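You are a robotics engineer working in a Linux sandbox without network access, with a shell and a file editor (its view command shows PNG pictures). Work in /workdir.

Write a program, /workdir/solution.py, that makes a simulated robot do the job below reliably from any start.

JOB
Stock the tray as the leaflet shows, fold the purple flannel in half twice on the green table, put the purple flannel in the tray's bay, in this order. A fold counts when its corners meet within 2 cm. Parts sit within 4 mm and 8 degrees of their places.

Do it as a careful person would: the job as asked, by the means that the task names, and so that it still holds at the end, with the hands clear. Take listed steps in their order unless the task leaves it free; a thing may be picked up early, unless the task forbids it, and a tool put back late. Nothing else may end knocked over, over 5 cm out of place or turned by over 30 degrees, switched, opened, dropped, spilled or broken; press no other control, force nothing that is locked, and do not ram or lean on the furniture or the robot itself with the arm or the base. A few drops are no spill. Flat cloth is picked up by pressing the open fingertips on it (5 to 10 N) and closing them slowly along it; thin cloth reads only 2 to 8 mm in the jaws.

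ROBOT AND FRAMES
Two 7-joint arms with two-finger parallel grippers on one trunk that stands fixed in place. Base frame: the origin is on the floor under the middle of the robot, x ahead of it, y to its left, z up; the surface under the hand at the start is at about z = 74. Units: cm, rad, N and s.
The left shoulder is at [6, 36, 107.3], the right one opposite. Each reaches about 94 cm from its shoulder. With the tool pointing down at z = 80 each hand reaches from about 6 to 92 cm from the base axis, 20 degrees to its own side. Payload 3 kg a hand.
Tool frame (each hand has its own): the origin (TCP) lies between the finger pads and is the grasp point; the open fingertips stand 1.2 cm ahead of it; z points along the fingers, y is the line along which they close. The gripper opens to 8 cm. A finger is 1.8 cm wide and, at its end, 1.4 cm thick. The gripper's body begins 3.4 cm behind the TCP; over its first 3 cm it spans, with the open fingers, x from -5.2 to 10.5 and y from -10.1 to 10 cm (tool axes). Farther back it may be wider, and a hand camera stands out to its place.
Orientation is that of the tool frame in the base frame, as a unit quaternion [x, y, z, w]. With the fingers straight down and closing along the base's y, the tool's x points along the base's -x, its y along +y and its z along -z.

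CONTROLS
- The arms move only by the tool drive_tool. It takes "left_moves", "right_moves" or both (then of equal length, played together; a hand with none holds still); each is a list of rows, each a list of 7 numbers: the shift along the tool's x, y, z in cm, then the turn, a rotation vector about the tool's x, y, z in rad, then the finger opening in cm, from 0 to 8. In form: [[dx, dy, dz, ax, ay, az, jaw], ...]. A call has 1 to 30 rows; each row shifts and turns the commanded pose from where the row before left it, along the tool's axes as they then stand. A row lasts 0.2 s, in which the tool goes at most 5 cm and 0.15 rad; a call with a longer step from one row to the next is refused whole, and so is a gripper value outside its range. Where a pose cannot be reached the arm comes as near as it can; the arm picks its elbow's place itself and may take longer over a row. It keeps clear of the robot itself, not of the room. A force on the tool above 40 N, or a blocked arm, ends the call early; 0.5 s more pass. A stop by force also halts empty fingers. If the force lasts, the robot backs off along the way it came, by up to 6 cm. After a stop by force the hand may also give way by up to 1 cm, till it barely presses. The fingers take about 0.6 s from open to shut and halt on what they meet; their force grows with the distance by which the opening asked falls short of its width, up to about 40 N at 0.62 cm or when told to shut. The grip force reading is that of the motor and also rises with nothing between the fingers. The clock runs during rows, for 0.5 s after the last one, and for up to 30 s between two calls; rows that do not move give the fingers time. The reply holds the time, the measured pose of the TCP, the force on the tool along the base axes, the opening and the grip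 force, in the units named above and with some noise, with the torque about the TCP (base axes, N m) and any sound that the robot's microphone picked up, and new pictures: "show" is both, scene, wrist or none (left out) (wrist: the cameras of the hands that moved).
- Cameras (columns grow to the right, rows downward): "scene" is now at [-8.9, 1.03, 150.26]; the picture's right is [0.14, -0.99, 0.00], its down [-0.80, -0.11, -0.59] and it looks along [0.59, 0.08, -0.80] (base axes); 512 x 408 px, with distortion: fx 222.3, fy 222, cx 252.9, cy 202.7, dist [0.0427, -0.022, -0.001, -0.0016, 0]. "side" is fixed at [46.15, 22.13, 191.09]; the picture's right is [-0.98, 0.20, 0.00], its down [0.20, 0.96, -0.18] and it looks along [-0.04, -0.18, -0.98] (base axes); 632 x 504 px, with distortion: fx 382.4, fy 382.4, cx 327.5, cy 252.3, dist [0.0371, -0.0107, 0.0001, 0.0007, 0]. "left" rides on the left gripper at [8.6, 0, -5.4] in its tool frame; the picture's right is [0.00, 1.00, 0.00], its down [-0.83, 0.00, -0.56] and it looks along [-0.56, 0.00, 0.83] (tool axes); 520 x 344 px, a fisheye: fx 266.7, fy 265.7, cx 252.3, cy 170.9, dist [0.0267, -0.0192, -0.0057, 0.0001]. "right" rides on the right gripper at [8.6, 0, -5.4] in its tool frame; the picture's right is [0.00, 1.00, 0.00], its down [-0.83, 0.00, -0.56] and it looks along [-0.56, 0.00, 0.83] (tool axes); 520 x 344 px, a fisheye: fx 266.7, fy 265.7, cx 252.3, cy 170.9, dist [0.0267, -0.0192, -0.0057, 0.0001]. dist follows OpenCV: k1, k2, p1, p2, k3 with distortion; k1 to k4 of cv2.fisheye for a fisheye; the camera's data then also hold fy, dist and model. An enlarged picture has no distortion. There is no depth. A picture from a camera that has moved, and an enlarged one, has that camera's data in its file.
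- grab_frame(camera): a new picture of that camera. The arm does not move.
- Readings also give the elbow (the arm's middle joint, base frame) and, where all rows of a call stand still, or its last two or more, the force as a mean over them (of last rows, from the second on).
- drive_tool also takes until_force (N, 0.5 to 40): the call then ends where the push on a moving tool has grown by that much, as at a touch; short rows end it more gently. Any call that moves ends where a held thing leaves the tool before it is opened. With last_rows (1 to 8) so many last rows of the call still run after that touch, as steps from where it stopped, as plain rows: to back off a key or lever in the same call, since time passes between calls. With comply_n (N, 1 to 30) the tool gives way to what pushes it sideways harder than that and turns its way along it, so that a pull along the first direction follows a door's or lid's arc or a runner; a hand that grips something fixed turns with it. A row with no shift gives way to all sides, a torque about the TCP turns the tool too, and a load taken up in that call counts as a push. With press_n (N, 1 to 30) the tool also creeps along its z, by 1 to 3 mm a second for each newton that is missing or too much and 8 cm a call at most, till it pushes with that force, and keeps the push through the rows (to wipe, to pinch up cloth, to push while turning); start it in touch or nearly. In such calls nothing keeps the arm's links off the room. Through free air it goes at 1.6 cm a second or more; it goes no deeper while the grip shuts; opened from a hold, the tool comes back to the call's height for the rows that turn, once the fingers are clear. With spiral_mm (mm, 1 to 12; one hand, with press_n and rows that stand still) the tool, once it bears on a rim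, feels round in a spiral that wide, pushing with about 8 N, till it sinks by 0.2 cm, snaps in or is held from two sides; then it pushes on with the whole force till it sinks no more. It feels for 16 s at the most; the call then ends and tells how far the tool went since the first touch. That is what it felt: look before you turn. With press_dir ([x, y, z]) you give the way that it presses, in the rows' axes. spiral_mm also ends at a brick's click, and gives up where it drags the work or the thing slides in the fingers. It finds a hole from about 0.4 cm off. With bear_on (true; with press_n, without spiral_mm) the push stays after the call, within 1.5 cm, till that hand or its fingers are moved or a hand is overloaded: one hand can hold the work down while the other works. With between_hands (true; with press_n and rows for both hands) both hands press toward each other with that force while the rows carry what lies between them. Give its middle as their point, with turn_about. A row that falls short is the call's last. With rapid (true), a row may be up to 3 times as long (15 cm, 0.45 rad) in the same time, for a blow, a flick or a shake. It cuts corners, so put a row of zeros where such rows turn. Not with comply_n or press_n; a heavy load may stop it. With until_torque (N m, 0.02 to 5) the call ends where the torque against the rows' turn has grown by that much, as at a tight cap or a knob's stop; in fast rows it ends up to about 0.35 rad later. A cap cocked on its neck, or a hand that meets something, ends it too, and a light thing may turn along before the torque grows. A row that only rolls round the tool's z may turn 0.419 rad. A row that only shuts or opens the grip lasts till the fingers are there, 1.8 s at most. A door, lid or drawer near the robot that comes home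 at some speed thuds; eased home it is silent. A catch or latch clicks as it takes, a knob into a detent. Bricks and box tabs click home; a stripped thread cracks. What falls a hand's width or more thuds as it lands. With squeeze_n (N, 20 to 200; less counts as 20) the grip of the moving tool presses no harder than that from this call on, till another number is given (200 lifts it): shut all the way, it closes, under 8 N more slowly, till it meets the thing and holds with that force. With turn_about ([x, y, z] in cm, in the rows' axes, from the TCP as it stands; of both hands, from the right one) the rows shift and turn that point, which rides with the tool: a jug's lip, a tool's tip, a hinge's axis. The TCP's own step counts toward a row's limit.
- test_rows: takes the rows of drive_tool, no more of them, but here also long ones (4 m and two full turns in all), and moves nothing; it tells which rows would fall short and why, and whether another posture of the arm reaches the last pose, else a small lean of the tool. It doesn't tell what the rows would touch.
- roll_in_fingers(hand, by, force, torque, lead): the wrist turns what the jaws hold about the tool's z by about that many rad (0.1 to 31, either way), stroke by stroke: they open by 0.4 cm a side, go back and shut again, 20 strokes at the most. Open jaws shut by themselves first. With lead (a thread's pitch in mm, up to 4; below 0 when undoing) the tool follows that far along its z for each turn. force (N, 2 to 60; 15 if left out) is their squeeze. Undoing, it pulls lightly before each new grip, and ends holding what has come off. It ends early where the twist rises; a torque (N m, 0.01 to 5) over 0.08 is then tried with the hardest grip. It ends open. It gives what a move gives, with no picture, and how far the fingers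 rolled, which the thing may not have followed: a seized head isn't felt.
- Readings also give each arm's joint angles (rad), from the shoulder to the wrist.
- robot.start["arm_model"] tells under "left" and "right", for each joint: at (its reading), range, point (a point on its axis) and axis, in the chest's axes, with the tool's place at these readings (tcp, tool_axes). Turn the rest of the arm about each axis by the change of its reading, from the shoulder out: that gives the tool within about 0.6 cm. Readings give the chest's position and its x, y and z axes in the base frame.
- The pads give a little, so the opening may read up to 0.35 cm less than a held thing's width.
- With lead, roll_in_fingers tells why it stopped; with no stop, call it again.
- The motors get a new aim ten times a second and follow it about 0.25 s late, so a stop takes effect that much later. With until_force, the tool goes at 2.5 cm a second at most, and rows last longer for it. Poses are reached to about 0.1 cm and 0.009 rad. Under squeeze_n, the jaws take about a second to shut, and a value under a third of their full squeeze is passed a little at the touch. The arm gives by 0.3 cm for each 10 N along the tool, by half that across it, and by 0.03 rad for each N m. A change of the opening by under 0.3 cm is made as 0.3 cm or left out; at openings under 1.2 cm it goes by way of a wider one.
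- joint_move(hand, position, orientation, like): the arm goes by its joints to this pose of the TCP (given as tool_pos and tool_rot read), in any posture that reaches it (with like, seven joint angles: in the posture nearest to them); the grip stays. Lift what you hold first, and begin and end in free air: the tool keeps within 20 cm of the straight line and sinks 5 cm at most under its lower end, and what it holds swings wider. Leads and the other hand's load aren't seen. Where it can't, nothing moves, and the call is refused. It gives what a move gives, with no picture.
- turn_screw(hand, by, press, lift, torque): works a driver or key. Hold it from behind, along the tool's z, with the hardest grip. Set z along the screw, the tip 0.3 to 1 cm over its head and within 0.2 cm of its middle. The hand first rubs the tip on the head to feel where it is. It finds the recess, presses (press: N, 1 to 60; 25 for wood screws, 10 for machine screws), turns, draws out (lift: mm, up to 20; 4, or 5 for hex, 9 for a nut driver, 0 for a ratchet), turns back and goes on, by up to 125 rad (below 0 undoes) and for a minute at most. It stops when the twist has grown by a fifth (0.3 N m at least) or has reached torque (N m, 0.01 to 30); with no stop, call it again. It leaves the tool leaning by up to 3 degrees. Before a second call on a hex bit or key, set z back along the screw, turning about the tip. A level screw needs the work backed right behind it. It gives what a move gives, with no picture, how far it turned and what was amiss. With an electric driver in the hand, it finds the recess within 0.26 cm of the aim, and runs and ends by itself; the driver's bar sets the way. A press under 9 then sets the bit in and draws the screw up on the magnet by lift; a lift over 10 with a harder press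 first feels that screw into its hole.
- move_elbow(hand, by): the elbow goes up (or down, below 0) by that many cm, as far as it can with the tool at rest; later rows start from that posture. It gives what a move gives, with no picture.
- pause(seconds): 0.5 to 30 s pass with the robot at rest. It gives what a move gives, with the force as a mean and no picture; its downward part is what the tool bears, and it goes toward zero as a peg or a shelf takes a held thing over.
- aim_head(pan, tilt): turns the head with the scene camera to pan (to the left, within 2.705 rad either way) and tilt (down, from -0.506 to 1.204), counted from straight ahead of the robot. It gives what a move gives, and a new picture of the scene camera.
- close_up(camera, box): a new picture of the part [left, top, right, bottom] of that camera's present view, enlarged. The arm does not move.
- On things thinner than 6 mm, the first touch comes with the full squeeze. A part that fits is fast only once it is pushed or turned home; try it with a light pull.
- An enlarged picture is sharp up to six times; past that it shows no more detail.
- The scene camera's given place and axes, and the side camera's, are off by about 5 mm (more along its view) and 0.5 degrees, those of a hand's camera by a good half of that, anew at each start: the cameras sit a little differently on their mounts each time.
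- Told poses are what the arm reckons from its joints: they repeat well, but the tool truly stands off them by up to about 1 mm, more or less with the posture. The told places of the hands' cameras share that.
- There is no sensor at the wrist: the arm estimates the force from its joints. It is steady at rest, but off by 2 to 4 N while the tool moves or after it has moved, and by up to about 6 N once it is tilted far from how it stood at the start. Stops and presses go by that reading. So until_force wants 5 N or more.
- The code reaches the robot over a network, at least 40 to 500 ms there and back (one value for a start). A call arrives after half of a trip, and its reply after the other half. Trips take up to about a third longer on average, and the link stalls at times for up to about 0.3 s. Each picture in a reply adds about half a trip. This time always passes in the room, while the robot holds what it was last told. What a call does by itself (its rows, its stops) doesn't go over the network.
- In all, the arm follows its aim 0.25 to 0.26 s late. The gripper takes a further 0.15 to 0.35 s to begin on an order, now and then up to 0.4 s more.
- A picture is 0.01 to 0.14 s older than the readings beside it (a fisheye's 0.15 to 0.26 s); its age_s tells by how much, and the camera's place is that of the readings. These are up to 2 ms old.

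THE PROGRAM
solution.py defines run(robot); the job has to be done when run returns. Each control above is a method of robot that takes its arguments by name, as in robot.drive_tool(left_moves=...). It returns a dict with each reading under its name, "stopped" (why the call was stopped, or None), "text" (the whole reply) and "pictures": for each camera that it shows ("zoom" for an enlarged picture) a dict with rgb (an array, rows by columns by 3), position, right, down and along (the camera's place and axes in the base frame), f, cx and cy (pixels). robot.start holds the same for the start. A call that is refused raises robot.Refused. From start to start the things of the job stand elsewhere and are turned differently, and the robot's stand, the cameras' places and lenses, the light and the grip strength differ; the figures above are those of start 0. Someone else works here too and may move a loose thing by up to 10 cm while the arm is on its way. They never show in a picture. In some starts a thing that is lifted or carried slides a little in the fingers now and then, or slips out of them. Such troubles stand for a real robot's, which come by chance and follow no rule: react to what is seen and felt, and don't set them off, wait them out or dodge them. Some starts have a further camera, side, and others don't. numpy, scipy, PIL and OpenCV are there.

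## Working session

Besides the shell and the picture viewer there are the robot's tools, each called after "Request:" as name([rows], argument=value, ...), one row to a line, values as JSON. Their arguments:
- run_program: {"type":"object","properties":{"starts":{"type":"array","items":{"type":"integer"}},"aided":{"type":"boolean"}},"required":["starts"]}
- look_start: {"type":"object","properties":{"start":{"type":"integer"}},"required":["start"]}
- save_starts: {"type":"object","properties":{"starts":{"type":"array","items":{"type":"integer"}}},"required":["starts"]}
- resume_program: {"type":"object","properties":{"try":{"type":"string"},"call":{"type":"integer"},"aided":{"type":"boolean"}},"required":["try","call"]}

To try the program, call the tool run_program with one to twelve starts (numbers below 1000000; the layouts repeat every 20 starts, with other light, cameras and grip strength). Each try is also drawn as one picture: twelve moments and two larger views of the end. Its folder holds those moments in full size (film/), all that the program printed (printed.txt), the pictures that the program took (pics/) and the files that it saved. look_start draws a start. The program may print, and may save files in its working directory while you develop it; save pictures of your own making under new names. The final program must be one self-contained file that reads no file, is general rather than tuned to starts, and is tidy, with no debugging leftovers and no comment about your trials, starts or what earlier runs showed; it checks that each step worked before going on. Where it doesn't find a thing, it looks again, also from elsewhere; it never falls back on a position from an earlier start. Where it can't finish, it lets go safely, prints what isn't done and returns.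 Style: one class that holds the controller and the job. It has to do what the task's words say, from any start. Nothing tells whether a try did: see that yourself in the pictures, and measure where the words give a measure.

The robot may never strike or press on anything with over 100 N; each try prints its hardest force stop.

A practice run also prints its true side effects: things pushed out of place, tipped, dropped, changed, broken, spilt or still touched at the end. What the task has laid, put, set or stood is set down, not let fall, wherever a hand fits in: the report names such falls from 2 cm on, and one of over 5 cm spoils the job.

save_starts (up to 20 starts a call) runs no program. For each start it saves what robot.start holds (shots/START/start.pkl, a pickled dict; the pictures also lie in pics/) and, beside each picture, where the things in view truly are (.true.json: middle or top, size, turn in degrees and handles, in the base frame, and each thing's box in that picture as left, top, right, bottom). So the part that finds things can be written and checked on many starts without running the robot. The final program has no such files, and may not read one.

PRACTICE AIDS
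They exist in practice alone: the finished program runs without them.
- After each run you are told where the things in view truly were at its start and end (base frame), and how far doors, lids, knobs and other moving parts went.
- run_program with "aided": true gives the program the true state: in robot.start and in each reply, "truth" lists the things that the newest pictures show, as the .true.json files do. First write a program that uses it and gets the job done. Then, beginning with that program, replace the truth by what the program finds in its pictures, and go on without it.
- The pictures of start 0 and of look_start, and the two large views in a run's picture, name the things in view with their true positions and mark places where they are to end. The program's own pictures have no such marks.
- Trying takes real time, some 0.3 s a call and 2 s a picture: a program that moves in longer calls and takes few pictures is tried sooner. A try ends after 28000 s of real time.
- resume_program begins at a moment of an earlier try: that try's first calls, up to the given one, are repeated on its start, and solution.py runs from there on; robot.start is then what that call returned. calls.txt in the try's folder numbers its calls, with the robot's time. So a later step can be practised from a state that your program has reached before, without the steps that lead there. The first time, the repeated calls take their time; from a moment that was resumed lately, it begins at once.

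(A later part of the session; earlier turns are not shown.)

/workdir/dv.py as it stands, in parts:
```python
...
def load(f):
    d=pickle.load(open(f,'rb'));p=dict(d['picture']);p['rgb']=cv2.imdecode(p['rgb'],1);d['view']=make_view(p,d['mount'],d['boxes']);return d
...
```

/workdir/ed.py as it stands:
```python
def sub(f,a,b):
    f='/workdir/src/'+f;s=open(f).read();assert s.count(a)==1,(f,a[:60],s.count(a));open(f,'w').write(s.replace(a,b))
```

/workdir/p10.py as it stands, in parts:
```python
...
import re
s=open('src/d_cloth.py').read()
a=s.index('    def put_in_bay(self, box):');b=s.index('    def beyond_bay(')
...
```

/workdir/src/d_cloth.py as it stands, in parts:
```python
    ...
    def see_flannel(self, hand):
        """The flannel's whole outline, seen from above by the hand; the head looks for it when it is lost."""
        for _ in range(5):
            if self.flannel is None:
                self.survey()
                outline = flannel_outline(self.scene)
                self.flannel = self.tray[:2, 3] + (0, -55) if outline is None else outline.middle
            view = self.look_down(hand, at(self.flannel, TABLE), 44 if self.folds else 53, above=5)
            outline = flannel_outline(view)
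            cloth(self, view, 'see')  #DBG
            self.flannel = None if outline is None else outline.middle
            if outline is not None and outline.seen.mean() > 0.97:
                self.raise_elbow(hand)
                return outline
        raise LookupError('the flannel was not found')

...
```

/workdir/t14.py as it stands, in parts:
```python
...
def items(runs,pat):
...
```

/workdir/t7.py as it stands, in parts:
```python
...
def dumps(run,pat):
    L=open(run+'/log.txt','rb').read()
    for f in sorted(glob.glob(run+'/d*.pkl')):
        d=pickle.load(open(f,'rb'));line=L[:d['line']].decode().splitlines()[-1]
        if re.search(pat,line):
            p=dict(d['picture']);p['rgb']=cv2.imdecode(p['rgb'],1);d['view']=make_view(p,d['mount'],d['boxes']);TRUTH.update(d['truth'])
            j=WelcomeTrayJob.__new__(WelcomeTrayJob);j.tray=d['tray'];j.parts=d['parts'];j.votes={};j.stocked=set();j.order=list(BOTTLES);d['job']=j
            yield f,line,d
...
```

View /workdir/v/a.png

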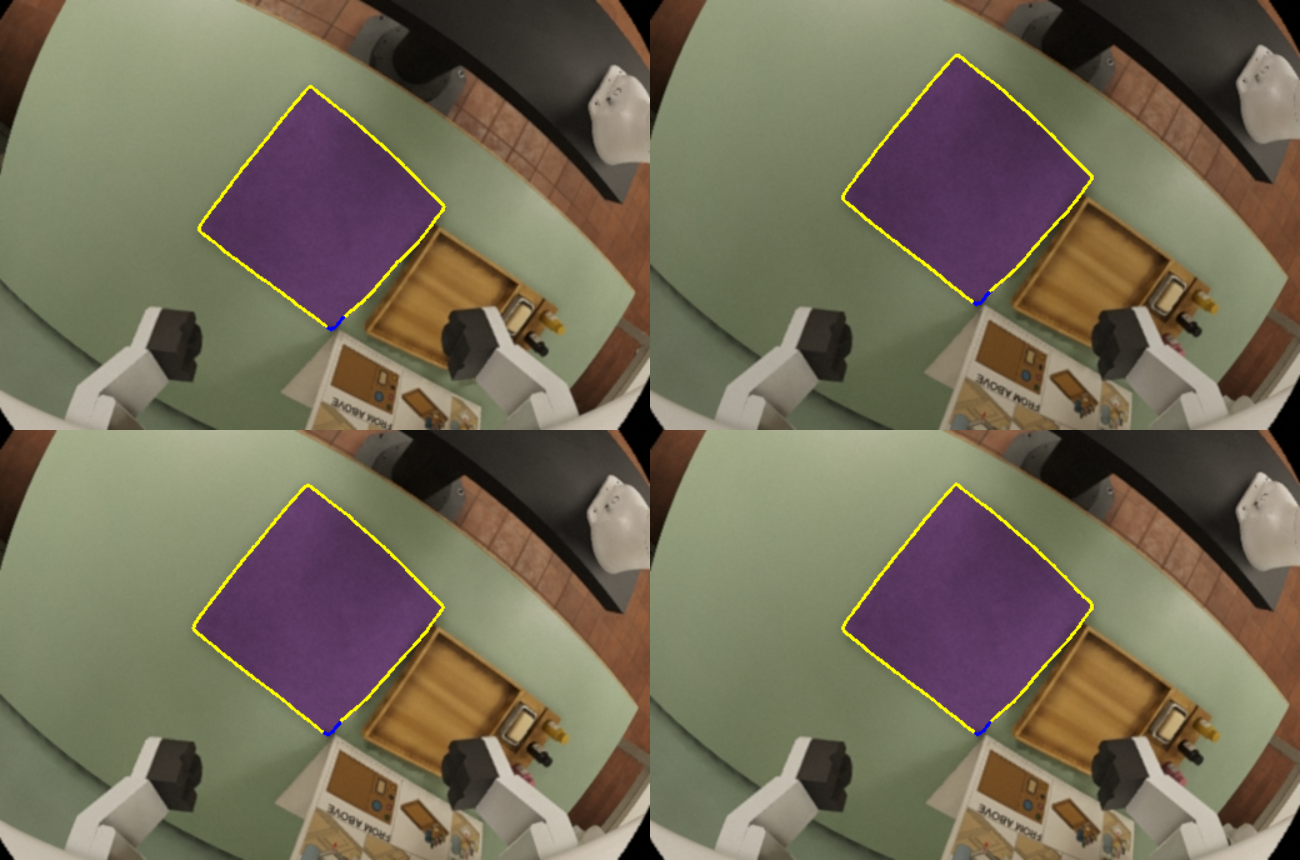

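```bash
cd /workdir; python3 - <<'E'
from ed import sub
sub('d_cloth.py',"        for _ in range(5):\n            if self.flannel is None:","        for attempt in range(6):\n            if self.flannel is None:")
sub('d_cloth.py',"outline.seen.mean() > 0.97:","outline.seen.mean() > 0.97 - 0.06 * attempt:")
E
sed -n 189,310p runs/040_start122/log.txt | cut -c1-150; python3 dv.py runs/040_start122 'sight soap (0.90|0.95|0.86|0.88)' 6
```

```text
soap t 430.7
  no plan
  sight soap 0.85 E[ 0.28 -0.02 -1.29] y1 t17/0
  no plan
  sight soap 0.80 E[ 0.08 -0.16 -1.4 ] y2 t0/0
  aside dish
  plan cost 7.1 pitch -24 yaw -90 spot [41.63 -9.95 74.  ] tilt 0
  sight dish 0.93 E[0.08 0.08 0.  ] y0 t0/0
  no plan
  sight dish 0.89 E[0.14 0.09 0.  ] y1 t0/0
  no plan
  sight dish 0.93 E[0.1  0.07 0.  ] y0 t0/0
  no plan
  sight soap 0.83 E[ 0.69 -0.28 -2.2 ] y1 t0/0
  no plan
  sight soap 0.86 E[ 0.22 -0.42 -1.39] y0 t22/0
dish t 457.1
  no plan
  sight dish 0.90 E[0.12 0.06 0.  ] y0 t0/0
  no plan
  sight dish 0.93 E[0.12 0.05 0.  ] y1 t0/0
  aside yellow
  plan cost 2.3 pitch 0 yaw -20 spot [41.63 -9.95 74.  ] tilt 0
  sight yellow 0.79 E[ 0.07 -0.    0.  ] y-0 t0/0
  plan cost 2.1 pitch 0 yaw -17 spot [41.63 -9.95 74.  ] tilt 0
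  sight yellow 0.81 E[ 0.08 -0.01  0.  ] y-3 t0/0
  held 0.68 0.81 0.58 dev [-0.02 -0.02 -0.13][ 0.  1. -2.] E[0.02 0.02 0.11] y-1 t1/0
  grip 2.65 27.8
  held 0.68 0.80 0.61 dev [-0.01  0.03 -0.18][ 0.  0. -1.] E[0.01 0.03 0.1 ] y-2 t1/1
  down (0, 0) above 0.14 [0.6, -0.3, 2.1]
  sight yellow 0.81 E[ 0.07 -0.    0.  ] y-18 t0/0
  check [11.13 52.11 -0.6 ] turn -47.9 doubt 18
  aside black
  plan cost 2.4 pitch 0 yaw -30 spot [41.54 17.05 74.  ] tilt 0
  sight black 0.80 E[ 0.1  -0.04  0.  ] y-2 t0/0
  plan cost 2.3 pitch 0 yaw -22 spot [41.54 17.05 74.  ] tilt 0
  sight black 0.75 E[ 0.1 -0.   0. ] y-3 t0/0
  held 0.68 0.84 0.71 dev [-0.01  0.03 -0.11][ 0.  1. -2.] E[ 0.09 -0.    0.08] y-1 t1/0
  grip 2.63 27.7
  held 0.71 0.87 0.62 dev [-0.06  0.04 -0.08][ 0.  0. -2.] E[0.11 0.01 0.09] y-1 t1/0
  down (0, 0) above 0.08 [-0.2, -0.1, 2.5]
  sight black 0.75 E[0.13 0.02 0.  ] y-0 t0/0
  check [16.47 25.09 -0.6 ] turn 0.5 doubt 4
  plan cost 7.0 pitch 22 yaw -89 spot [41.6  -0.95 74.  ] tilt 0
  sight dish 0.86 E[0.05 0.02 0.  ] y1 t0/0
  plan cost 6.9 pitch 22 yaw -89 spot [41.6  -0.95 74.  ] tilt 0
  sight dish 0.87 E[0.06 0.06 0.  ] y1 t0/0
  held 0.76 0.79 0.77 dev [-0.08  0.01 -0.01][ 0. -0. -0.] E[ 0.09 -0.05  0.05] y1 t0/0
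  grip 0.23 28.4
  held 0.84 0.78 0.78 dev [-0.13  0.03  0.03][ 0. -0. -0.] E[ 0.2  -0.19  0.01] y0 t1/1
  down (0, 0) above 0.02 [0.9, -3.0, 2.9]
  sight dish 0.74 E[ 0.07 -0.04  0.  ] y0 t0/0
  check [-14.27 -35.97  -0.6 ] turn 29.9 doubt 0
yellow t 546.7
  plan cost 1.1 pitch 0 yaw -78 place yaw -30
  sight yellow 0.84 E[ 0.04 -0.01  0.  ] y0 t0/0
  plan cost 1.0 pitch 0 yaw -69 place yaw -40
  sight yellow 0.86 E[ 0.04 -0.03  0.  ] y-0 t0/0
  held 0.68 0.79 0.79 dev [ 0.06  0.01 -0.14][ 0.  0. -2.] E[0.04 0.02 0.14] y1 t0/0
  label turn 0 doubt 2 E[ 0.07 -0.09  0.  ] y-0 t0/0
  grip 2.63 27.5
  held 0.62 0.81 0.77 dev [-0.01  0.02 -0.13][ 0.  1. -0.] E[0.09 0.02 0.12] y-0 t1/0
  tray 0.98 E[0.2  0.17 0.  ] y0 t0/0
  down (0, 0) above 0.15 [-0.4, -2.4, 1.5]
  tray 0.95 E[0.2  0.17 0.  ] y0 t0/0
  sight yellow 0.82 E[0.13 0.06 0.  ] y1 t0/0
  check [-0.04  0.06  0.  ] turn 0.3 doubt 3
black t 574.5
  plan cost 1.5 pitch 0 yaw -29 place yaw -30
  sight black 0.79 E[0.13 0.01 0.  ] y-0 t0/0
  held 0.74 0.78 0.54 dev [ 0.09  0.03 -0.14][ 0.  0. -1.] E[0.11 0.05 0.12] y0 t0/0
  label turn 0 doubt 2 E[0.18 0.01 0.  ] y-0 t0/0
  grip 2.61 28.0
  held 0.66 0.76 0.65 dev [ 0.08  0.04 -0.16][ 0.  1. -1.] E[0.08 0.09 0.19] y0 t0/0
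  tray 0.96 E[0.21 0.13 0.  ] y0 t0/0
  down (0, 0) above 0.14 [0.7, -1.4, 2.1]
  tray 0.88 E[0.21 0.15 0.  ] y0 t0/0
  sight black 0.80 E[ 0.09 -0.02  0.  ] y-4 t0/0
  check [-0.09  0.05  0.  ] turn -4.4 doubt 5
dish t 598.4
  plan cost 8.1 pitch 0 yaw -60 place yaw 90
  sight dish 0.94 E[ 0.09 -0.03  0.  ] y-0 t0/0
  held 0.65 0.64 0.63 dev [-0.15 -0.02  0.17][ 0. -1.  0.] E[ 0.2  -0.2  -0.18] y-0 t0/0
  grip 0.23 28.4
  held 0.70 0.79 0.79 dev [-0.07 -0.01  0.05][-0. -1.  0.] E[0.02 0.17 0.05] y0 t0/0
  tray 0.70 E[0.15 0.18 0.  ] y0 t0/0
  down (0, 0) above -0.01 [-0.4, -2.6, 1.5]
  tray 1.00 E[0.16 0.18 0.  ] y0 t0/0
  sight dish 0.94 E[0.06 0.1  0.  ] y-0 t0/0
  check [ 0.03 -0.08  0.  ] turn 0.7 doubt 0
soap t 623.8
  no plan
  sight soap 0.92 E[ 0.08 -0.02 -0.  ] y-3 t90/90
  no plan
  sight soap 0.93 E[ 0.01 -0.   -0.  ] y-2 t90/90
soap t 632.6
  no plan
  sight soap 0.93 E[ 0.08 -0.01 -0.  ] y-1 t90/90
  no plan
  sight soap 0.92 E[ 0.05  0.01 -0.  ] y-2 t90/90
soap t 639.5
  no plan
  sight soap 0.90 E[ 0.03 -0.01 -0.  ] y-1 t90/90
  no plan
  sight soap 0.95 E[ 0.03 -0.03 -0.  ] y-2 t90/90
soap t 646.3
  no plan
  sight soap 0.95 E[ 0.08  0.   -0.  ] y-1 t90/90
  no plan
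  sight soap 0.90 E[ 0.04 -0.03 -0.  ] y-3 t90/90
soap t 653.1
  no plan
  sight soap 0.96 E[ 0.07  0.   -0.  ] y-1 t90/90
  no plan
  sight soap 0.93 E[ 0.05 -0.02 -0.  ] y-3 t90/90
  tray 0.86 E[0.19 0.12 0.  ] y0 t0/0
  sight tumbler 0.94 E[0.19 0.08 0.  ] y0 t0/0
  check [-0.06  0.04  0.  ] turn 0.0 doubt 0
  sight pink 0.91 E[ 0.05 -0.02  0.  ] y2 t0/0
  check [-0.03 -0.05  0.  ] turn 0.0 doubt 0
  sight yellow 0.77 E[ 0.07 -0.01  0.  ] y-1 t0/0
  check [0.05 0.09 0.  ] turn -0.0 doubt 0
d047.pkl   sight soap 0.90 E[ 0.71 -0.2  -1.2 ] y-1 t17/0
d049.pkl   sight soap 0.88 E[ 0.38 -0.23 -1.3 ] y2 t17/0
d050.pkl   sight soap 0.95 E[ 0.09 -0.24 -0.74] y7 t32/0
d070.pkl   sight soap 0.95 E[ 0.1  -0.17 -0.7 ] y5 t31/0
d077.pkl   sight soap 0.88 E[ 0.31 -0.09 -1.33] y1 t20/0
d079.pkl   sight soap 0.86 E[ 0.14 -0.26 -1.26] y-0 t14/0
```

View /workdir/v/a.png

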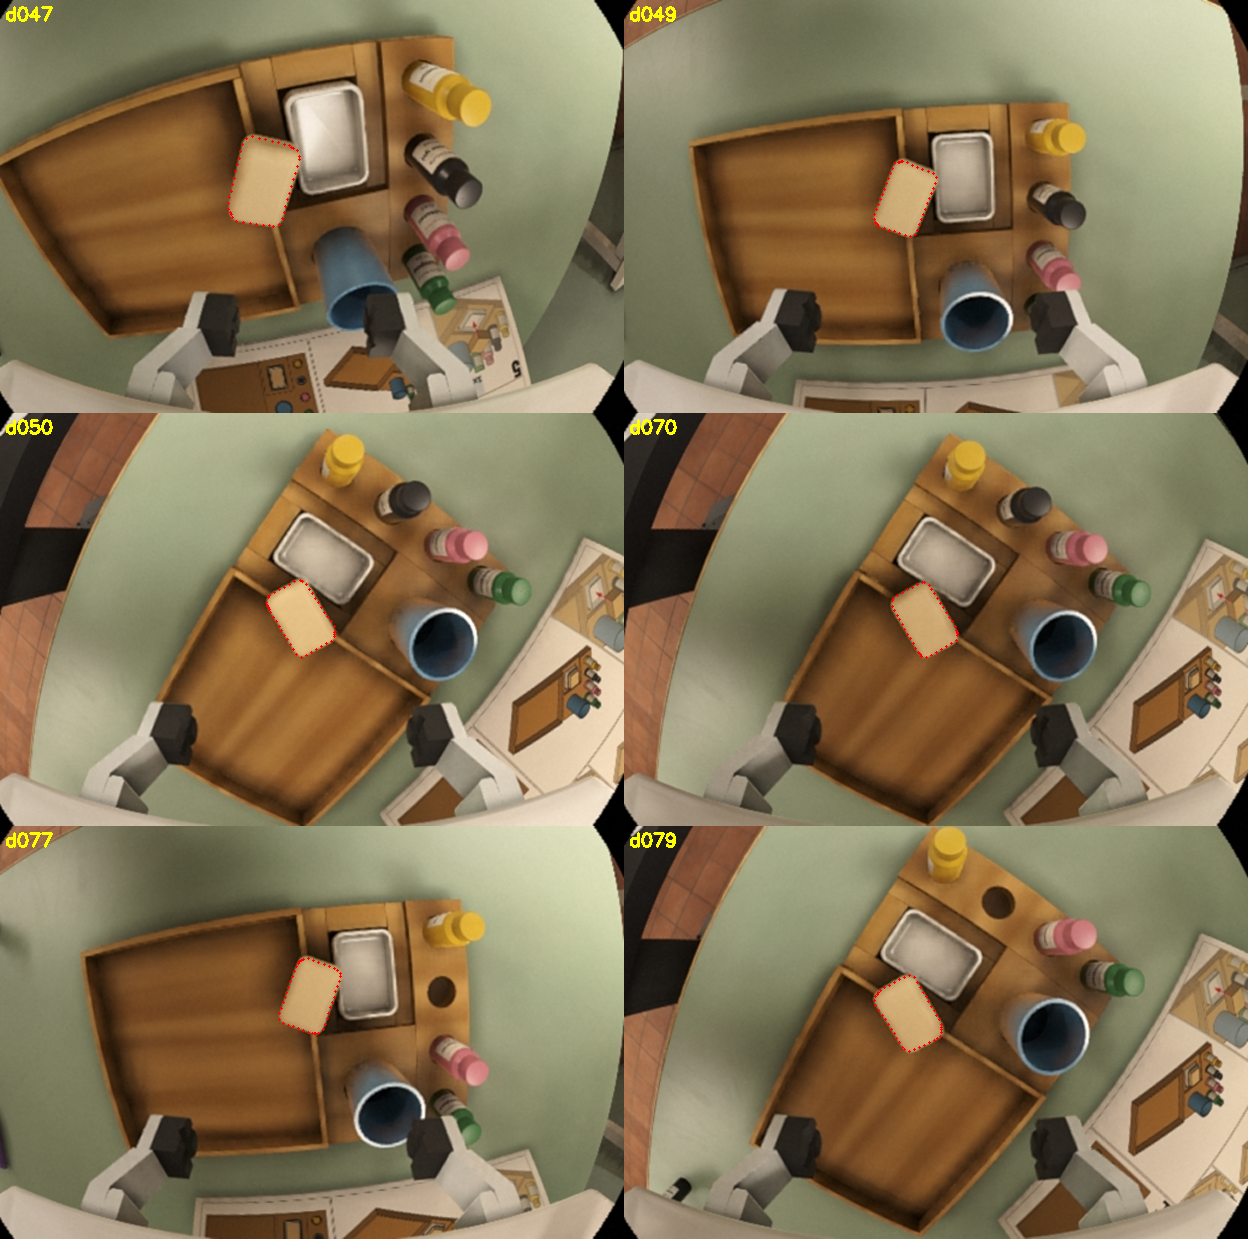

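```bash
cd /workdir; grep -n "^pink\|^soap\|^dish\|^tumbler\|^black\|^yellow\|^green" runs/040_start126/log.txt | tr '\n' ' '; awk '/^pink t/{f=1} /^(tumbler|dish) t/{f=0} f' runs/040_start126/log.txt | head -120 | cut -c1-150
```

```text
10:yellow t 32.0 24:black t 64.5 42:pink t 106.3 54:green t 125.1 71:pink t 160.1 76:pink t 166.6 81:pink t 173.6 86:pink t 180.5 91:pink t 187.6 96:pink t 194.5 101:pink t 201.4 106:pink t 208.3 111:tumbler t 215.2 122:dish t 237.6 133:soap t 261.2 pink t 106.3
  plan cost 1.6 pitch 0 yaw -9 place yaw -30
  sight pink 0.81 E[ 0.02 -0.06  0.  ] y3 t0/0
  plan cost 2.1 pitch 0 yaw 36 place yaw -40
  sight pink 0.74 E[ 0.03 -0.08  0.  ] y2 t0/0
  held 0.67 0.77 0.74 dev [ 0.07  0.06 -0.21][0. 0. 1.] E[-0.05 -0.1   0.17] y1 t0/0
  label turn -1 doubt 2 E[ 0.06 -0.03  0.  ] y0 t0/0
  grip 2.59 37.6
  STOP stopped in row 6 (left hand): the held thing left the tool; the commanded pose is now the measured one
  LOST 0.0
  sight pink 0.92 E[ 0.19 -0.12 -0.07] y1 t90/90
  check [15.61  0.62  0.73] turn 0.0 doubt 0
green t 125.1
  plan cost 1.8 pitch 0 yaw 12 place yaw 40
  sight green 0.69 E[ 0.04 -0.09  0.  ] y-31 t0/0
  plan cost 1.9 pitch 0 yaw -118 place yaw 50
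  sight green 0.81 E[ 0.03 -0.05  0.  ] y9 t0/0
  sight green 0.75 E[ 0.04 -0.05  0.  ] y11 t0/0
  plan cost 2.0 pitch 0 yaw -86 place yaw 40
  sight green 0.78 E[ 0.05 -0.07  0.  ] y1 t0/0
  held 0.72 0.73 0.70 dev [-0.06 -0.01 -0.15][-0.  1.  2.] E[ 0.04 -0.09  0.1 ] y-1 t1/0
  label turn -0 doubt 2 E[ 0.05 -0.16  0.  ] y1 t0/0
  grip 2.62 38.5
  held 0.65 0.78 0.56 dev [ 0.01 -0.05 -0.17][-0.  1.  1.] E[ 0.03 -0.04  0.14] y0 t0/0
  tray 0.93 E[0.22 0.02 0.  ] y0 t0/0
  down (0, 0) above 0.14 [-0.6, 0.2, 1.3]
  tray 0.90 E[0.17 0.03 0.  ] y0 t0/0
  sight green 0.86 E[0.02 0.01 0.  ] y3 t0/0
  check [-0.03 -0.04  0.  ] turn 3.0 doubt 4
pink t 160.1
  no plan
  sight pink 0.92 E[ 0.12  0.   -0.07] y1 t90/90
  no plan
  sight pink 0.92 E[ 0.1  -0.01 -0.07] y1 t90/90
pink t 166.6
  no plan
  sight pink 0.92 E[ 0.14  0.01 -0.07] y1 t90/90
  no plan
  sight pink 0.92 E[ 0.12  0.   -0.07] y1 t90/90
pink t 173.6
  no plan
  sight pink 0.91 E[ 0.11  0.01 -0.07] y1 t90/90
  no plan
  sight pink 0.93 E[ 0.1   0.02 -0.07] y1 t90/90
pink t 180.5
  no plan
  sight pink 0.93 E[ 0.11  0.01 -0.07] y1 t90/90
  no plan
  sight pink 0.91 E[ 0.1  -0.   -0.07] y0 t90/90
pink t 187.6
  no plan
  sight pink 0.91 E[ 0.11  0.02 -0.07] y1 t90/90
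  no plan
  sight pink 0.91 E[ 0.09 -0.01 -0.07] y1 t90/90
pink t 194.5
  no plan
  sight pink 0.91 E[ 0.13  0.01 -0.07] y1 t90/90
  no plan
  sight pink 0.91 E[ 0.09  0.   -0.07] y0 t90/90
pink t 201.4
  no plan
  sight pink 0.93 E[ 0.11 -0.02 -0.07] y1 t90/90
  no plan
  sight pink 0.92 E[ 0.09 -0.   -0.07] y1 t90/90
pink t 208.3
  no plan
  sight pink 0.92 E[ 0.15  0.03 -0.07] y1 t90/90
  no plan
  sight pink 0.91 E[ 0.1  -0.01 -0.07] y0 t90/90
```

```bash
cd /workdir; python3 dv.py runs/040_start126 'sight pink 0.9' 4; python3 - <<'E'
from t7 import *
for f,line,d in dumps('runs/040_start126','sight pink 0.9'):
    print(d['X'], d['tray'][:3,3]); print({k:v[:3,3] for k,v in d['parts'].items()}); break
E
```

```text
d019.pkl   sight pink 0.92 E[ 0.19 -0.12 -0.07] y1 t90/90
d029.pkl   sight pink 0.92 E[ 0.12  0.   -0.07] y1 t90/90
d030.pkl   sight pink 0.92 E[ 0.1  -0.01 -0.07] y1 t90/90
d031.pkl   sight pink 0.92 E[ 0.14  0.01 -0.07] y1 t90/90
[[-0.    1.   -0.03 47.6 ]
 [-0.   -0.03 -1.   46.48]
 [-1.    0.    0.   75.33]
 [ 0.    0.    0.    1.  ]] [60.59 32.08 74.  ]
{'green': array([44.05, 15.6 , 74.  ]), 'dish': array([53.12,  7.63, 74.  ]), 'tumbler': array([39.13, 27.17, 74.  ]), 'soap': array([41.84,  1.81, 74.  ]), 'yellow': array([52.4 , 47.13, 74.6 ]), 'black': array([57.8 , 47.16, 74.6 ]), 'pink': array([47.6 , 46.48, 75.33])}
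```

View /workdir/v/a.png

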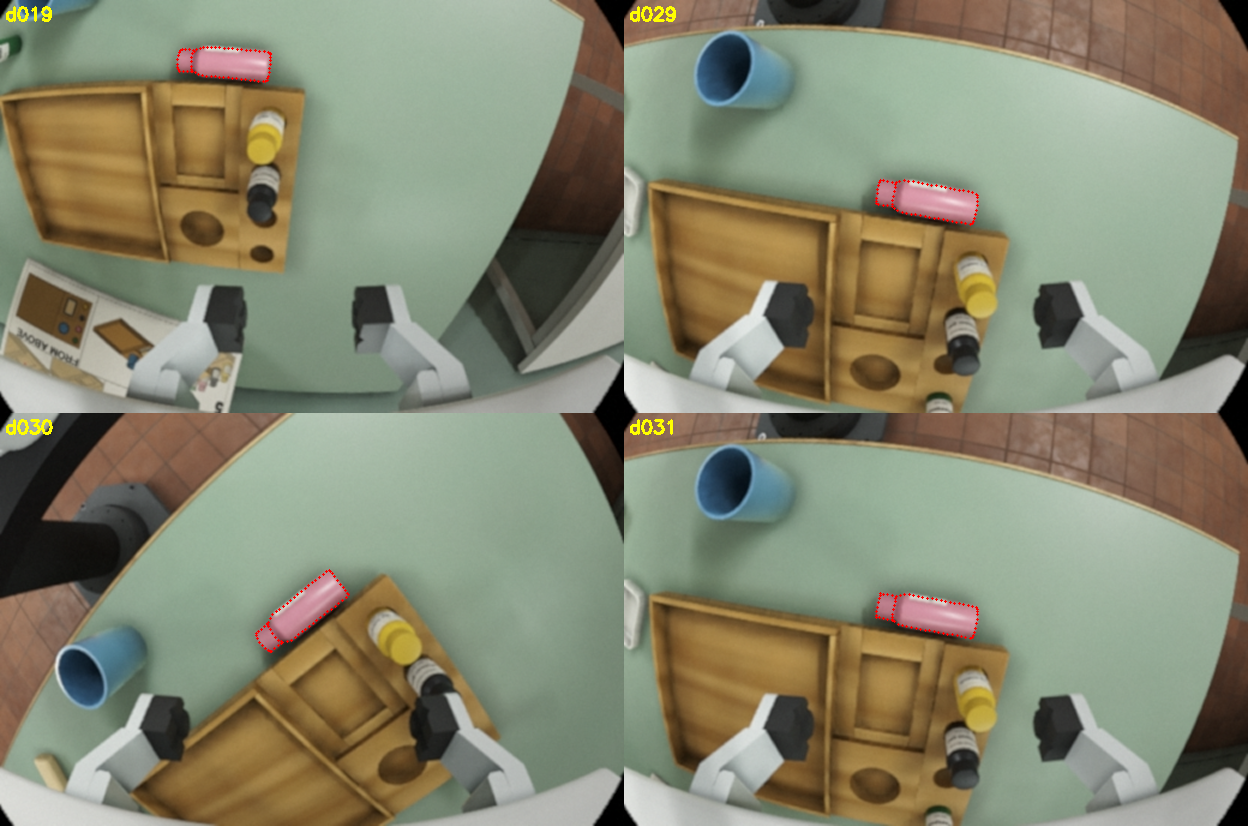

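```bash
cd /workdir; cat ga.py; python3 ga.py runs/035_start* | cut -c1-200 | head -70; sed -n '/def put_in_bay/,/def beyond_bay/p' src_bak6/d_cloth.py
```

```text
# per-stage corner offsets: python3 ga.py runs...
import sys,re,numpy as np
np.set_printoptions(precision=1,suppress=True,linewidth=200)
for run in sys.argv[1:]:
    L=open(run+'/log.txt').read().splitlines();idx=None
    print('==',run[-11:])
    for i,l in enumerate(L):
        m=re.match(r'  see open \S+ own (\[\[.*\]\]) GAP (\S+)',l)
        if not m: continue
        C=np.array(eval(m[1]));st=[x for x in L[i+1:i+4] if x.startswith('state')];st=st[0][6] if st else '?'
        if st=='1':
            o=np.argsort(C[:,1]);R=sorted(o[:2],key=lambda k:C[k,2]);Lf=sorted(o[2:],key=lambda k:C[k,2]);idx=[Lf[0],Lf[1],R[1],R[0]]
            D=C[idx];print(' f1 gap',m[2],'L top-bot',D[1]-D[0],'R top-bot',D[2]-D[3],'z',D[:,2]-74,'len %.1f'%np.linalg.norm(D[0]-D[3]))
        elif idx:
            D=C[idx];print(' f2 gap',m[2],'at',D[0],'rel',*(D[1:]-D[0]))
== 35_start120
 f1 gap 0.42 L top-bot [ 0.3 -0.1  0.5] R top-bot [-0.3  0.3  0.5] z [0.6 1.1 0.8 0.3] len 29.4
 f2 gap 1.52 at [38.  -7.1 74.3] rel [0.2 0.  0.5] [-0.1  0.6  2.1] [ 0.5 -0.8  3. ]
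 f2 gap 1.22 at [37.9 -8.7 74.6] rel [-0.2 -0.5  0.4] [-0.8  0.2  1.1] [-0.1 -0.8  2.5]
 f2 gap 2.02 at [48.9 17.5 74.9] rel [-0.9  0.2  0.4] [-1.7  0.2  1. ] [-1.1 -1.7  2.7]
== 035_start86
 f1 gap 1.04 L top-bot [ 0.7 -0.4  1.9] R top-bot [ 1.  -0.3  1. ] z [0.3 2.2 1.3 0.3] len 29.1
 f2 gap 1.92 at [39.8  5.7 74.3] rel [ 0.4 -0.3  0.9] [0.6 0.8 1.5] [ 0.3 -1.1  2.8]
 f2 gap 1.43 at [52.3 29.9 74.9] rel [0.2 0.2 0.6] [0.4 1.3 0.4] [-0.2  0.   3. ]
== 035_start87
 f1 gap 0.91 L top-bot [ 0.6 -0.1  0.6] R top-bot [-0.1  0.9  1.9] z [0.3 0.9 2.2 0.3] len 29.7
 f2 gap 0.92 at [39.4  4.7 74.3] rel [0.2 0.  0.5] [0.  0.8 0.9] [ 0.2 -0.1  2. ]
 f2 gap 2.06 at [53.  25.  75.1] rel [-0.2  1.7  0.5] [-0.8  1.9  0.9] [-1.   0.7  2.4]
== 035_start88
 f1 gap 1.04 L top-bot [ 0.7 -0.2  0.6] R top-bot [0.3 1.  1.7] z [0.3 0.9 2.2 0.5] len 29.8
 f2 gap 0.57 at [38.3 -4.6 74.3] rel [ 0.4 -0.1  0.5] [ 0.1 -0.1  1.1] [ 0.  -0.5  2. ]
 f2 gap 1.00 at [53.4 15.7 74.9] rel [0.  0.9 0.5] [-0.4  0.5  1. ] [-0.8  0.3  1.5]
== 035_start89
 f1 gap 0.85 L top-bot [ 0.5 -0.3  0.5] R top-bot [0.3 0.8 2.1] z [0.5 1.  2.4 0.3] len 29.7
 f2 gap 1.33 at [44.5 -1.9 74.3] rel [ 0.2 -0.2  0.5] [0.4 0.5 1. ] [ 0.1 -0.8  2.7]
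 f2 gap 1.71 at [45.  -2.7 74.4] rel [-0.1 -0.7  0.5] [-0.2 -0.6  1.1] [-0.6 -1.6  3. ]
 f2 gap 2.55 at [58.2 22.8 74.9] rel [0.  0.  0.5] [-0.4 -0.2  1.1] [-1.1 -2.3  2.8]
== 035_start90
 f1 gap 0.85 L top-bot [-0.3  0.3  1.4] R top-bot [0.3 0.8 0.5] z [0.3 1.7 0.8 0.3] len 29.5
 f2 gap 1.30 at [38.7  3.  74.3] rel [-0.4  0.3  0.6] [-0.1  0.1  2.4] [-0.4 -1.   2.4]
 f2 gap 2.02 at [52.7 26.  74.9] rel [-0.5  0.9  0.2] [-1.   1.   1.3] [-1.2 -1.   1.9]
== 035_start91
 f1 gap 0.86 L top-bot [ 0.7 -0.5  1.6] R top-bot [0.6 0.4 0.5] z [0.3 1.9 0.8 0.3] len 29.7
 f2 gap 1.53 at [45.7 -6.6 74.3] rel [ 0.5 -0.3  0.6] [0.6 1.1 2.2] [-0.2 -0.2  2.2]
 f2 gap 2.69 at [57.7 17.  74.9] rel [ 0.  -0.5  0.6] [-0.5  0.6  1.1] [-1.2 -2.   2.1]
== 035_start92
 f1 gap 0.76 L top-bot [ 0.4 -0.2  0.6] R top-bot [0.3 0.7 1.8] z [0.3 0.9 2.3 0.5] len 29.5
 f2 gap 1.22 at [39.9 -5.6 74.3] rel [0.3 0.  0.5] [0.2 0.4 1.1] [ 0.  -0.8  2.3]
 f2 gap 19.10 at [53.9 -1.  77.2] rel [ 0.  19.1 -2.3] [-1.1 18.7 -1.8] [-1.7 16.9 -0.3]
 f1 gap 1.22 L top-bot [0.9 0.6 0. ] R top-bot [-0.7  1.   0.2] z [0.3 0.3 1.3 1.1] len 29.4
 f2 gap 0.92 at [39.3 -5.1 74.3] rel [0.6 0.7 0. ] [0.  0.1 1.3] [0.4 0.1 1.8]
 f2 gap 10.97 at [55.   4.7 74.9] rel [-1.2 10.9  0.1] [-1.9  9.6  0.6] [-1.7  8.9  1.7]
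 f1 gap 0.86 L top-bot [-0.5 -0.7  0.1] R top-bot [0.1 0.1 0.6] z [1.4 1.5 0.9 0.3] len 29.6
 f2 gap 2.02 at [ 39.6 -11.7  74.8] rel [-0.6 -0.9  0.1] [0.  0.6 1.8] [ 0.3 -1.4  1.8]
 f2 gap 3.01 at [54.  12.6 74.9] rel [-1.1 -0.7  0.3] [-1.   1.7  0.5] [-0.7 -1.3  2.2]
 f2 gap 3.00 at [53.9 12.6 74.9] rel [-1.1 -0.6  0.2] [-1.   1.7  0.6] [-1.1 -1.3  2. ]
== 035_start93
 f1 gap 0.64 L top-bot [-0.2  0.1  0.5] R top-bot [0.4 0.5 1.6] z [0.3 0.8 1.9 0.3] len 29.3
 f2 gap 1.53 at [37.7 -1.2 74.3] rel [-0.4  0.2  0.5] [-0.3  1.   0.9] [-0.6 -0.5  2.6]
 f2 gap 2.34 at [43.3 21.6 74.9] rel [-0.6  0.6  0.4] [-0.5  1.1  0.7] [-1.3 -1.1  2.6]
== 035_start94
== 035_start95
 f1 gap 0.63 L top-bot [0.5 0.  0.6] R top-bot [-0.2  0.6  0.6] z [0.3 0.9 0.9 0.3] len 29.4
 f2 gap 1.12 at [ 36.8 -13.   74.3] rel [0.3 0.  0.5] [0.3 0.4 2.3] [ 0.1 -0.7  2.4]
 f2 gap 2.47 at [48.1 12.3 74.9] rel [-0.3  0.   0.5] [-0.5  0.5  1.4] [-1.1 -1.9  2.7]
== 035_start96
 f1 gap 1.08 L top-bot [ 0.6 -0.1  0.8] R top-bot [0.4 1.  1.8] z [0.5 1.3 2.5 0.7] len 29.5
 f2 gap 1.30 at [37.1  2.2 74.3] rel [0.4 0.  0.5] [0.4 0.9 1.2] [-0.1 -0.3  1.8]
 f2 gap 1.66 at [43.1 26.2 75.1] rel [0.1 0.1 0.6] [0.2 0.5 1.1] [-0.7 -0.9  2.1]
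 f1 gap 0.90 L top-bot [0.5 0.2 0.5] R top-bot [0.  0.9 1.8] z [0.3 0.8 2.1 0.3] len 29.5
 f2 gap 1.14 at [37.3  3.4 74.3] rel [0.4 0.4 0.4] [0.3 1.1 0.8] [0.6 0.  2.9]
 f2 gap 1.70 at [43.8 25.7 74.9] rel [-1.4  0.7  1. ] [-1.3  1.   1.8] [-1.4 -0.7  3.7]
    def put_in_bay(self, box):
        """Takes the packet by its open side, near its four corners, and lays it in the middle of the bay."""
        along, across = box.axes
        yaw, corner = heading(along), box.middle - box.size[0] / 2 * along + box.size[1] / 2 * across
        self.park('right')
        self.sight_tray(self.look_down('left', self.tray[:3, 3], 32))
        view, outline = self.hover_over('left', corner + 3.5 * along, -across, yaw, 4)
        corner = outline and fit_corner(outline, corner, (along, -across), (12, 12))
        if corner is None:
            return
        if not self.pinch({'left': SimpleNamespace(tip=corner + 3.5 * along, inward=-across, view=view, yaw=yaw)}, 4):
            return
        if self.gap('left') < 1.05 and not self.thin_pinch:
            self.thin_pinch = True
            return self.release({'left': -across}, 6.5, still=0.7, rise=1.2)
        start, packet = self.tool('left'), standing(corner, heading(along))
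        bay = self.tray @ standing(np.add(BAY, (-8.2, 8.2)), 0, FLOOR)
        held, yaw = apply(inv(packet), start[:3, 3])[:2], yaw_and_lean(inv(packet) @ start)[0]

        def over(frame, part, z, lean):
            """The hand's pose that part of the way from the pinch to the packet's far corner."""
            return within_reach('left', apply(frame, at(held + part * ((13, -15.5) - held), z)),
                                heading(frame[:, 0]) + yaw, lean * frame[:2, 1])

        lifting = [raised(start, 2), over(packet, 0.35, 7.8, 0), over(packet, 0.8, 19, 0), over(bay, 0.9, 19, 0)]
        laying = [over(bay, *stage) for stage in ((0.9, 14.5, 0), (0.6, 10.3, 0), (0.25, 6, 5.6), (0, 3.2, 8))]
        if self.move('left', lifting, step=2, rest=4) and self.holds_flannel('left'):
            self.move('left', laying, step=1.5, rest=2)
            self.fold_yaw, self.flannel = heading(bay[:, 0]), apply(self.tray, at(BAY, 0))[:2]
            return self.release({'left': -bay[:2, 1]}, 6.5, still=0.7, rise=1.8)
        self.abandon('left')
        self.folds = 2

    def beyond_bay(self, outline):
```

```bash
cd /workdir; cat m_car.py; cat mk.py; cat gi.py; python3 -c "
import json;d=json.load(open('shots/100/pics/000_scene.true.json')) if 0 else None
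import glob;f=glob.glob('shots/100/**/*scene*.true.json',recursive=True);print(f);d=json.load(open(f[0]));print([t for t in (d if isinstance(d,list) else d['things']) if 'flannel' in t['name']])"
```

```text
    def truth(self, tag):
        X = self.tool('left')
        view = self.look_closer('scene', self.look('scene') if self.scene is None else self.scene, at(TRUTH['purple flannel']['centre'], TABLE + 4) + grid((-12, 12), (-12, 12), (-4, 4)).reshape(-1, 3))
        dump(self, view, 'side', None, tag=tag)
        view = self.look('left'); dump(self, view, 'hand', None, tag=tag)
        C = np.array(TRUTH['purple flannel']['own_corners'])
        if self.o is None: self.o = np.argsort(C[:, 2])
        C = C[self.o]
        log('  %-6s G%.2f' % (tag, norm(C[:, None, :2] - C[None, :, :2], axis=-1).max()), C[0] - (0, 0, TABLE), *(C[1:] - C[0]).round(1), 'gap', self.gap('left'), 'z%.2f' % (X[2, 3] - TABLE), self.reading['left_ft_force'][2])


    def carry_packet(self, mode, bay, bite=5.5, roll=12, lean=8, still=0.7, zend=3.0, rise=1.2):
        outline = self.see_flannel('left'); box = flannel_box(outline, 0); along, across = box.axes
        corner = box.middle - box.size[0] / 2 * along + box.size[1] / 2 * across
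        log('CARRY', mode, bay, box.size, 'fill %.2f' % box.fill, bite, roll, lean, still, zend); self.truth('before')
        PINCHES[4] = (bite, bite + 0.8, roll, TABLE + 1.37 + np.sin(np.radians(roll)) * (bite + 0.8) / 2)
        offset, inward, far = {'diag': ((0, 0), (1, -1), (15.5, -15.5)), 'near': ((0, -3.5), (1, 0), (15.5, -13)), 'side': ((3.5, 0), (0, -1), (13, -15.5))}[mode]
        offset, inward = np.array(offset) @ box.axes, unit(inward) @ box.axes
        yaw = wrap(heading(inward) + 90, -50, 180)
        view, outline = self.hover_over('left', corner + offset, inward, yaw, 4)
        corner = fit_corner(outline, corner, (along, -across), (12, 12))
        if not self.pinch({'left': SimpleNamespace(tip=corner + offset, inward=inward, view=view, yaw=yaw)}, 4): return
        self.truth('shut')
        start, packet = self.tool('left'), standing(corner, heading(along))
        goal = self.tray @ standing(np.add(BAY, (-8.2, 8.2)), 0, FLOOR) if bay else standing(self.home, 0)
        held, yaw = apply(inv(packet), start[:3, 3])[:2], yaw_and_lean(inv(packet) @ start)[0]; way = inv(packet)[:2, :2] @ inward
        def over(frame, part, z, lean):
            return within_reach('left', apply(frame, at(held + part * (far - held), z)), heading(frame[:, 0]) + yaw, -lean * frame[:2, :2] @ way)
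        k = 1.08 if mode == 'diag' else 1
        self.move('left', [raised(start, 2), over(packet, 0.35, 7.8, 0), over(packet, 0.8, 19 * k, 0), over(goal, 0.9, 19 * k, 0)], step=2, rest=4); self.truth('hang')
        self.move('left', [over(goal, *stage) for stage in ((0.9, 14.5 * k, 0), (0.6, 10.3 * k, 0), (0.25, 6, lean * 0.7), (0, zend, lean))], step=1.5, rest=2); self.truth('down')
        self.release({'left': goal[:2, :2] @ way}, bite + 1, still=still, rise=rise + 0.6 * bay); self.truth('after')
        self.flannel = apply(goal, (8, -8, 0))[:2]

    def do(self):
        restore(self); self.folds = 2; self.o = None; self.home = np.array([max(self.front + 6, 40), self.tray_side() - 6])
        self.look('right'); self.flannel = np.array(TRUTH['purple flannel']['centre'][:2]); self.park('right')
        if self.run == 77:
            for bay in (False, False, True): self.carry_packet('diag', bay, bite=6.8, zend=3.2)
        else:
            for bay in (False, False, True): self.carry_packet('side', bay, zend=3.2)
        self.see_flannel('left')


def run(robot):
    WelcomeTrayJob(robot).do()
# python3 mk.py main.py runs/X ... : dev build with the states of those runs embedded
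import sys,pickle,glob,subprocess,numpy as np
subprocess.run(['python3','build.py',sys.argv[1]]);SS=[]
for run in sys.argv[2:]:
    D=[pickle.load(open(f,'rb')) for f in sorted(glob.glob(run+'/d*.pkl'))]
    M={}
    for d in D:
        if d['picture'].get('model')=='fisheye':
            h=min(d['tool'],key=lambda h:np.linalg.norm(d['tool'][h][:3,3]-d['picture']['position']));M[h]=d['mount'].tolist()
        else: M['scene']=d['mount'].tolist()
    C=[d for d in D if d['name']=='cloth'];d=C[0] if C else D[-1]
    SS.append(dict(run=run,tray=d['tray'].tolist(),mounts=M,face=d['boxes'][-1][0].tolist(),parts={k:v.round(4).tolist() for k,v in d['parts'].items()},
              keys=[np.r_[c['tool']['right'][:3,3],c['tool']['left'][:3,3]].round(2).tolist() for c in C]))
open('solution.py','a').write('''
STATES = %r
def restore(job):
    key = np.r_[job.tool('right')[:3, 3], job.tool('left')[:3, 3]]
    STATE = min(STATES, key=lambda S: norm(np.array(S['keys']) - key, axis=1).min()); log('RESTORE', STATE['run'], '%%.2f' %% norm(np.array(STATE['keys']) - key, axis=1).min())
    job.tray = np.array(STATE['tray']); job.leaflet = np.array(STATE['face']) @ inv(FACE)
    for k, v in STATE['mounts'].items(): job.mounts[k][:] = v
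    job.parts = {k: np.array(v) for k, v in STATE['parts'].items()}; job.stocked = set(job.parts)
    job.order = sorted(BOTTLES, key=lambda n: job.parts[n][0, 3])
    job.front, job.right = job.tray[0, 3] - 26, job.tray[1, 3] - 101; job.spoil = 0; job.run = int(STATE['run'].split('start')[1])
    for h in SHOULDERS: job.jaw[h] = 0.0 if job.gap(h) < 1.5 else min(job.gap(h), 8)
'''%SS)
# crops round the packet in the dumps that match: python3 gi.py regex cols last runs...
from dv import *
from cv import mont
out=[];cols=int(sys.argv[2]);last=int(sys.argv[3]);S=1500//cols
for run in sys.argv[4:]:
    L=open(run+'/log.txt','rb').read();F=[]
    for f in sorted(glob.glob(run+'/d*.pkl')):
        d=pickle.load(open(f,'rb'));line=L[:d['line']].decode().splitlines()[-1]
        if re.search(sys.argv[1],line): F.append((f,line))
    for f,line in F[-last:]:
        d=load(f);v=d['view'];t=d['truth']['purple flannel'];C=np.array(t['own_corners'])
        P=project(v,np.array(t['centre'])+grid((-9,9),(-9,9),(0,)).reshape(-1,3));c=(P.min(0)+P.max(0))/2;h=np.ptp(P,axis=0).max()/2
        M=np.array([[S/2/h,0,S/2-c[0]*S/2/h],[0,S/2/h,S/2-c[1]*S/2/h]]);im=cv2.warpAffine(v.rgb,M,(S,S),flags=cv2.INTER_CUBIC)
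        im=np.uint8(255*np.clip(im/np.percentile(im,90),0,1)**.8)
        for p in project(v,C)@M[:,:2].T+M[:,2]: cv2.circle(im,tuple(int(x) for x in p),3,(0,255,0),1)
        cv2.putText(im,run.split('start')[-1]+' '+f[-7:-4]+line[:8],(3,14),0,.45,(255,255,0),1);out.append(im)
mont(out,cols)
['shots/100/pics/000_scene.true.json']
[{'name': 'purple flannel', 'centre': [51.2, -33.7, 75.5], 'corners': [[61.1, -33.9, 74.5], [58.4, -20.0, 74.6], [42.1, -35.5, 74.3], [48.0, -47.5, 74.4]], 'top_z': 79.1, 'own_corners': [[45.9, -31.4, 74.3], [48.0, -47.5, 74.4], [53.7, -43.0, 75.0], [59.5, -22.6, 74.3]], 'lies_open': 0.39, 'box': [325, 185, 402, 228]}]
```

```bash
cd /workdir; python3 gi.py 'see .*GAP' 4 1 runs/035_start{120,86,87,88,89,90,91,93,95,96} runs/040_start{97,99}
```

```text
(no output)
```

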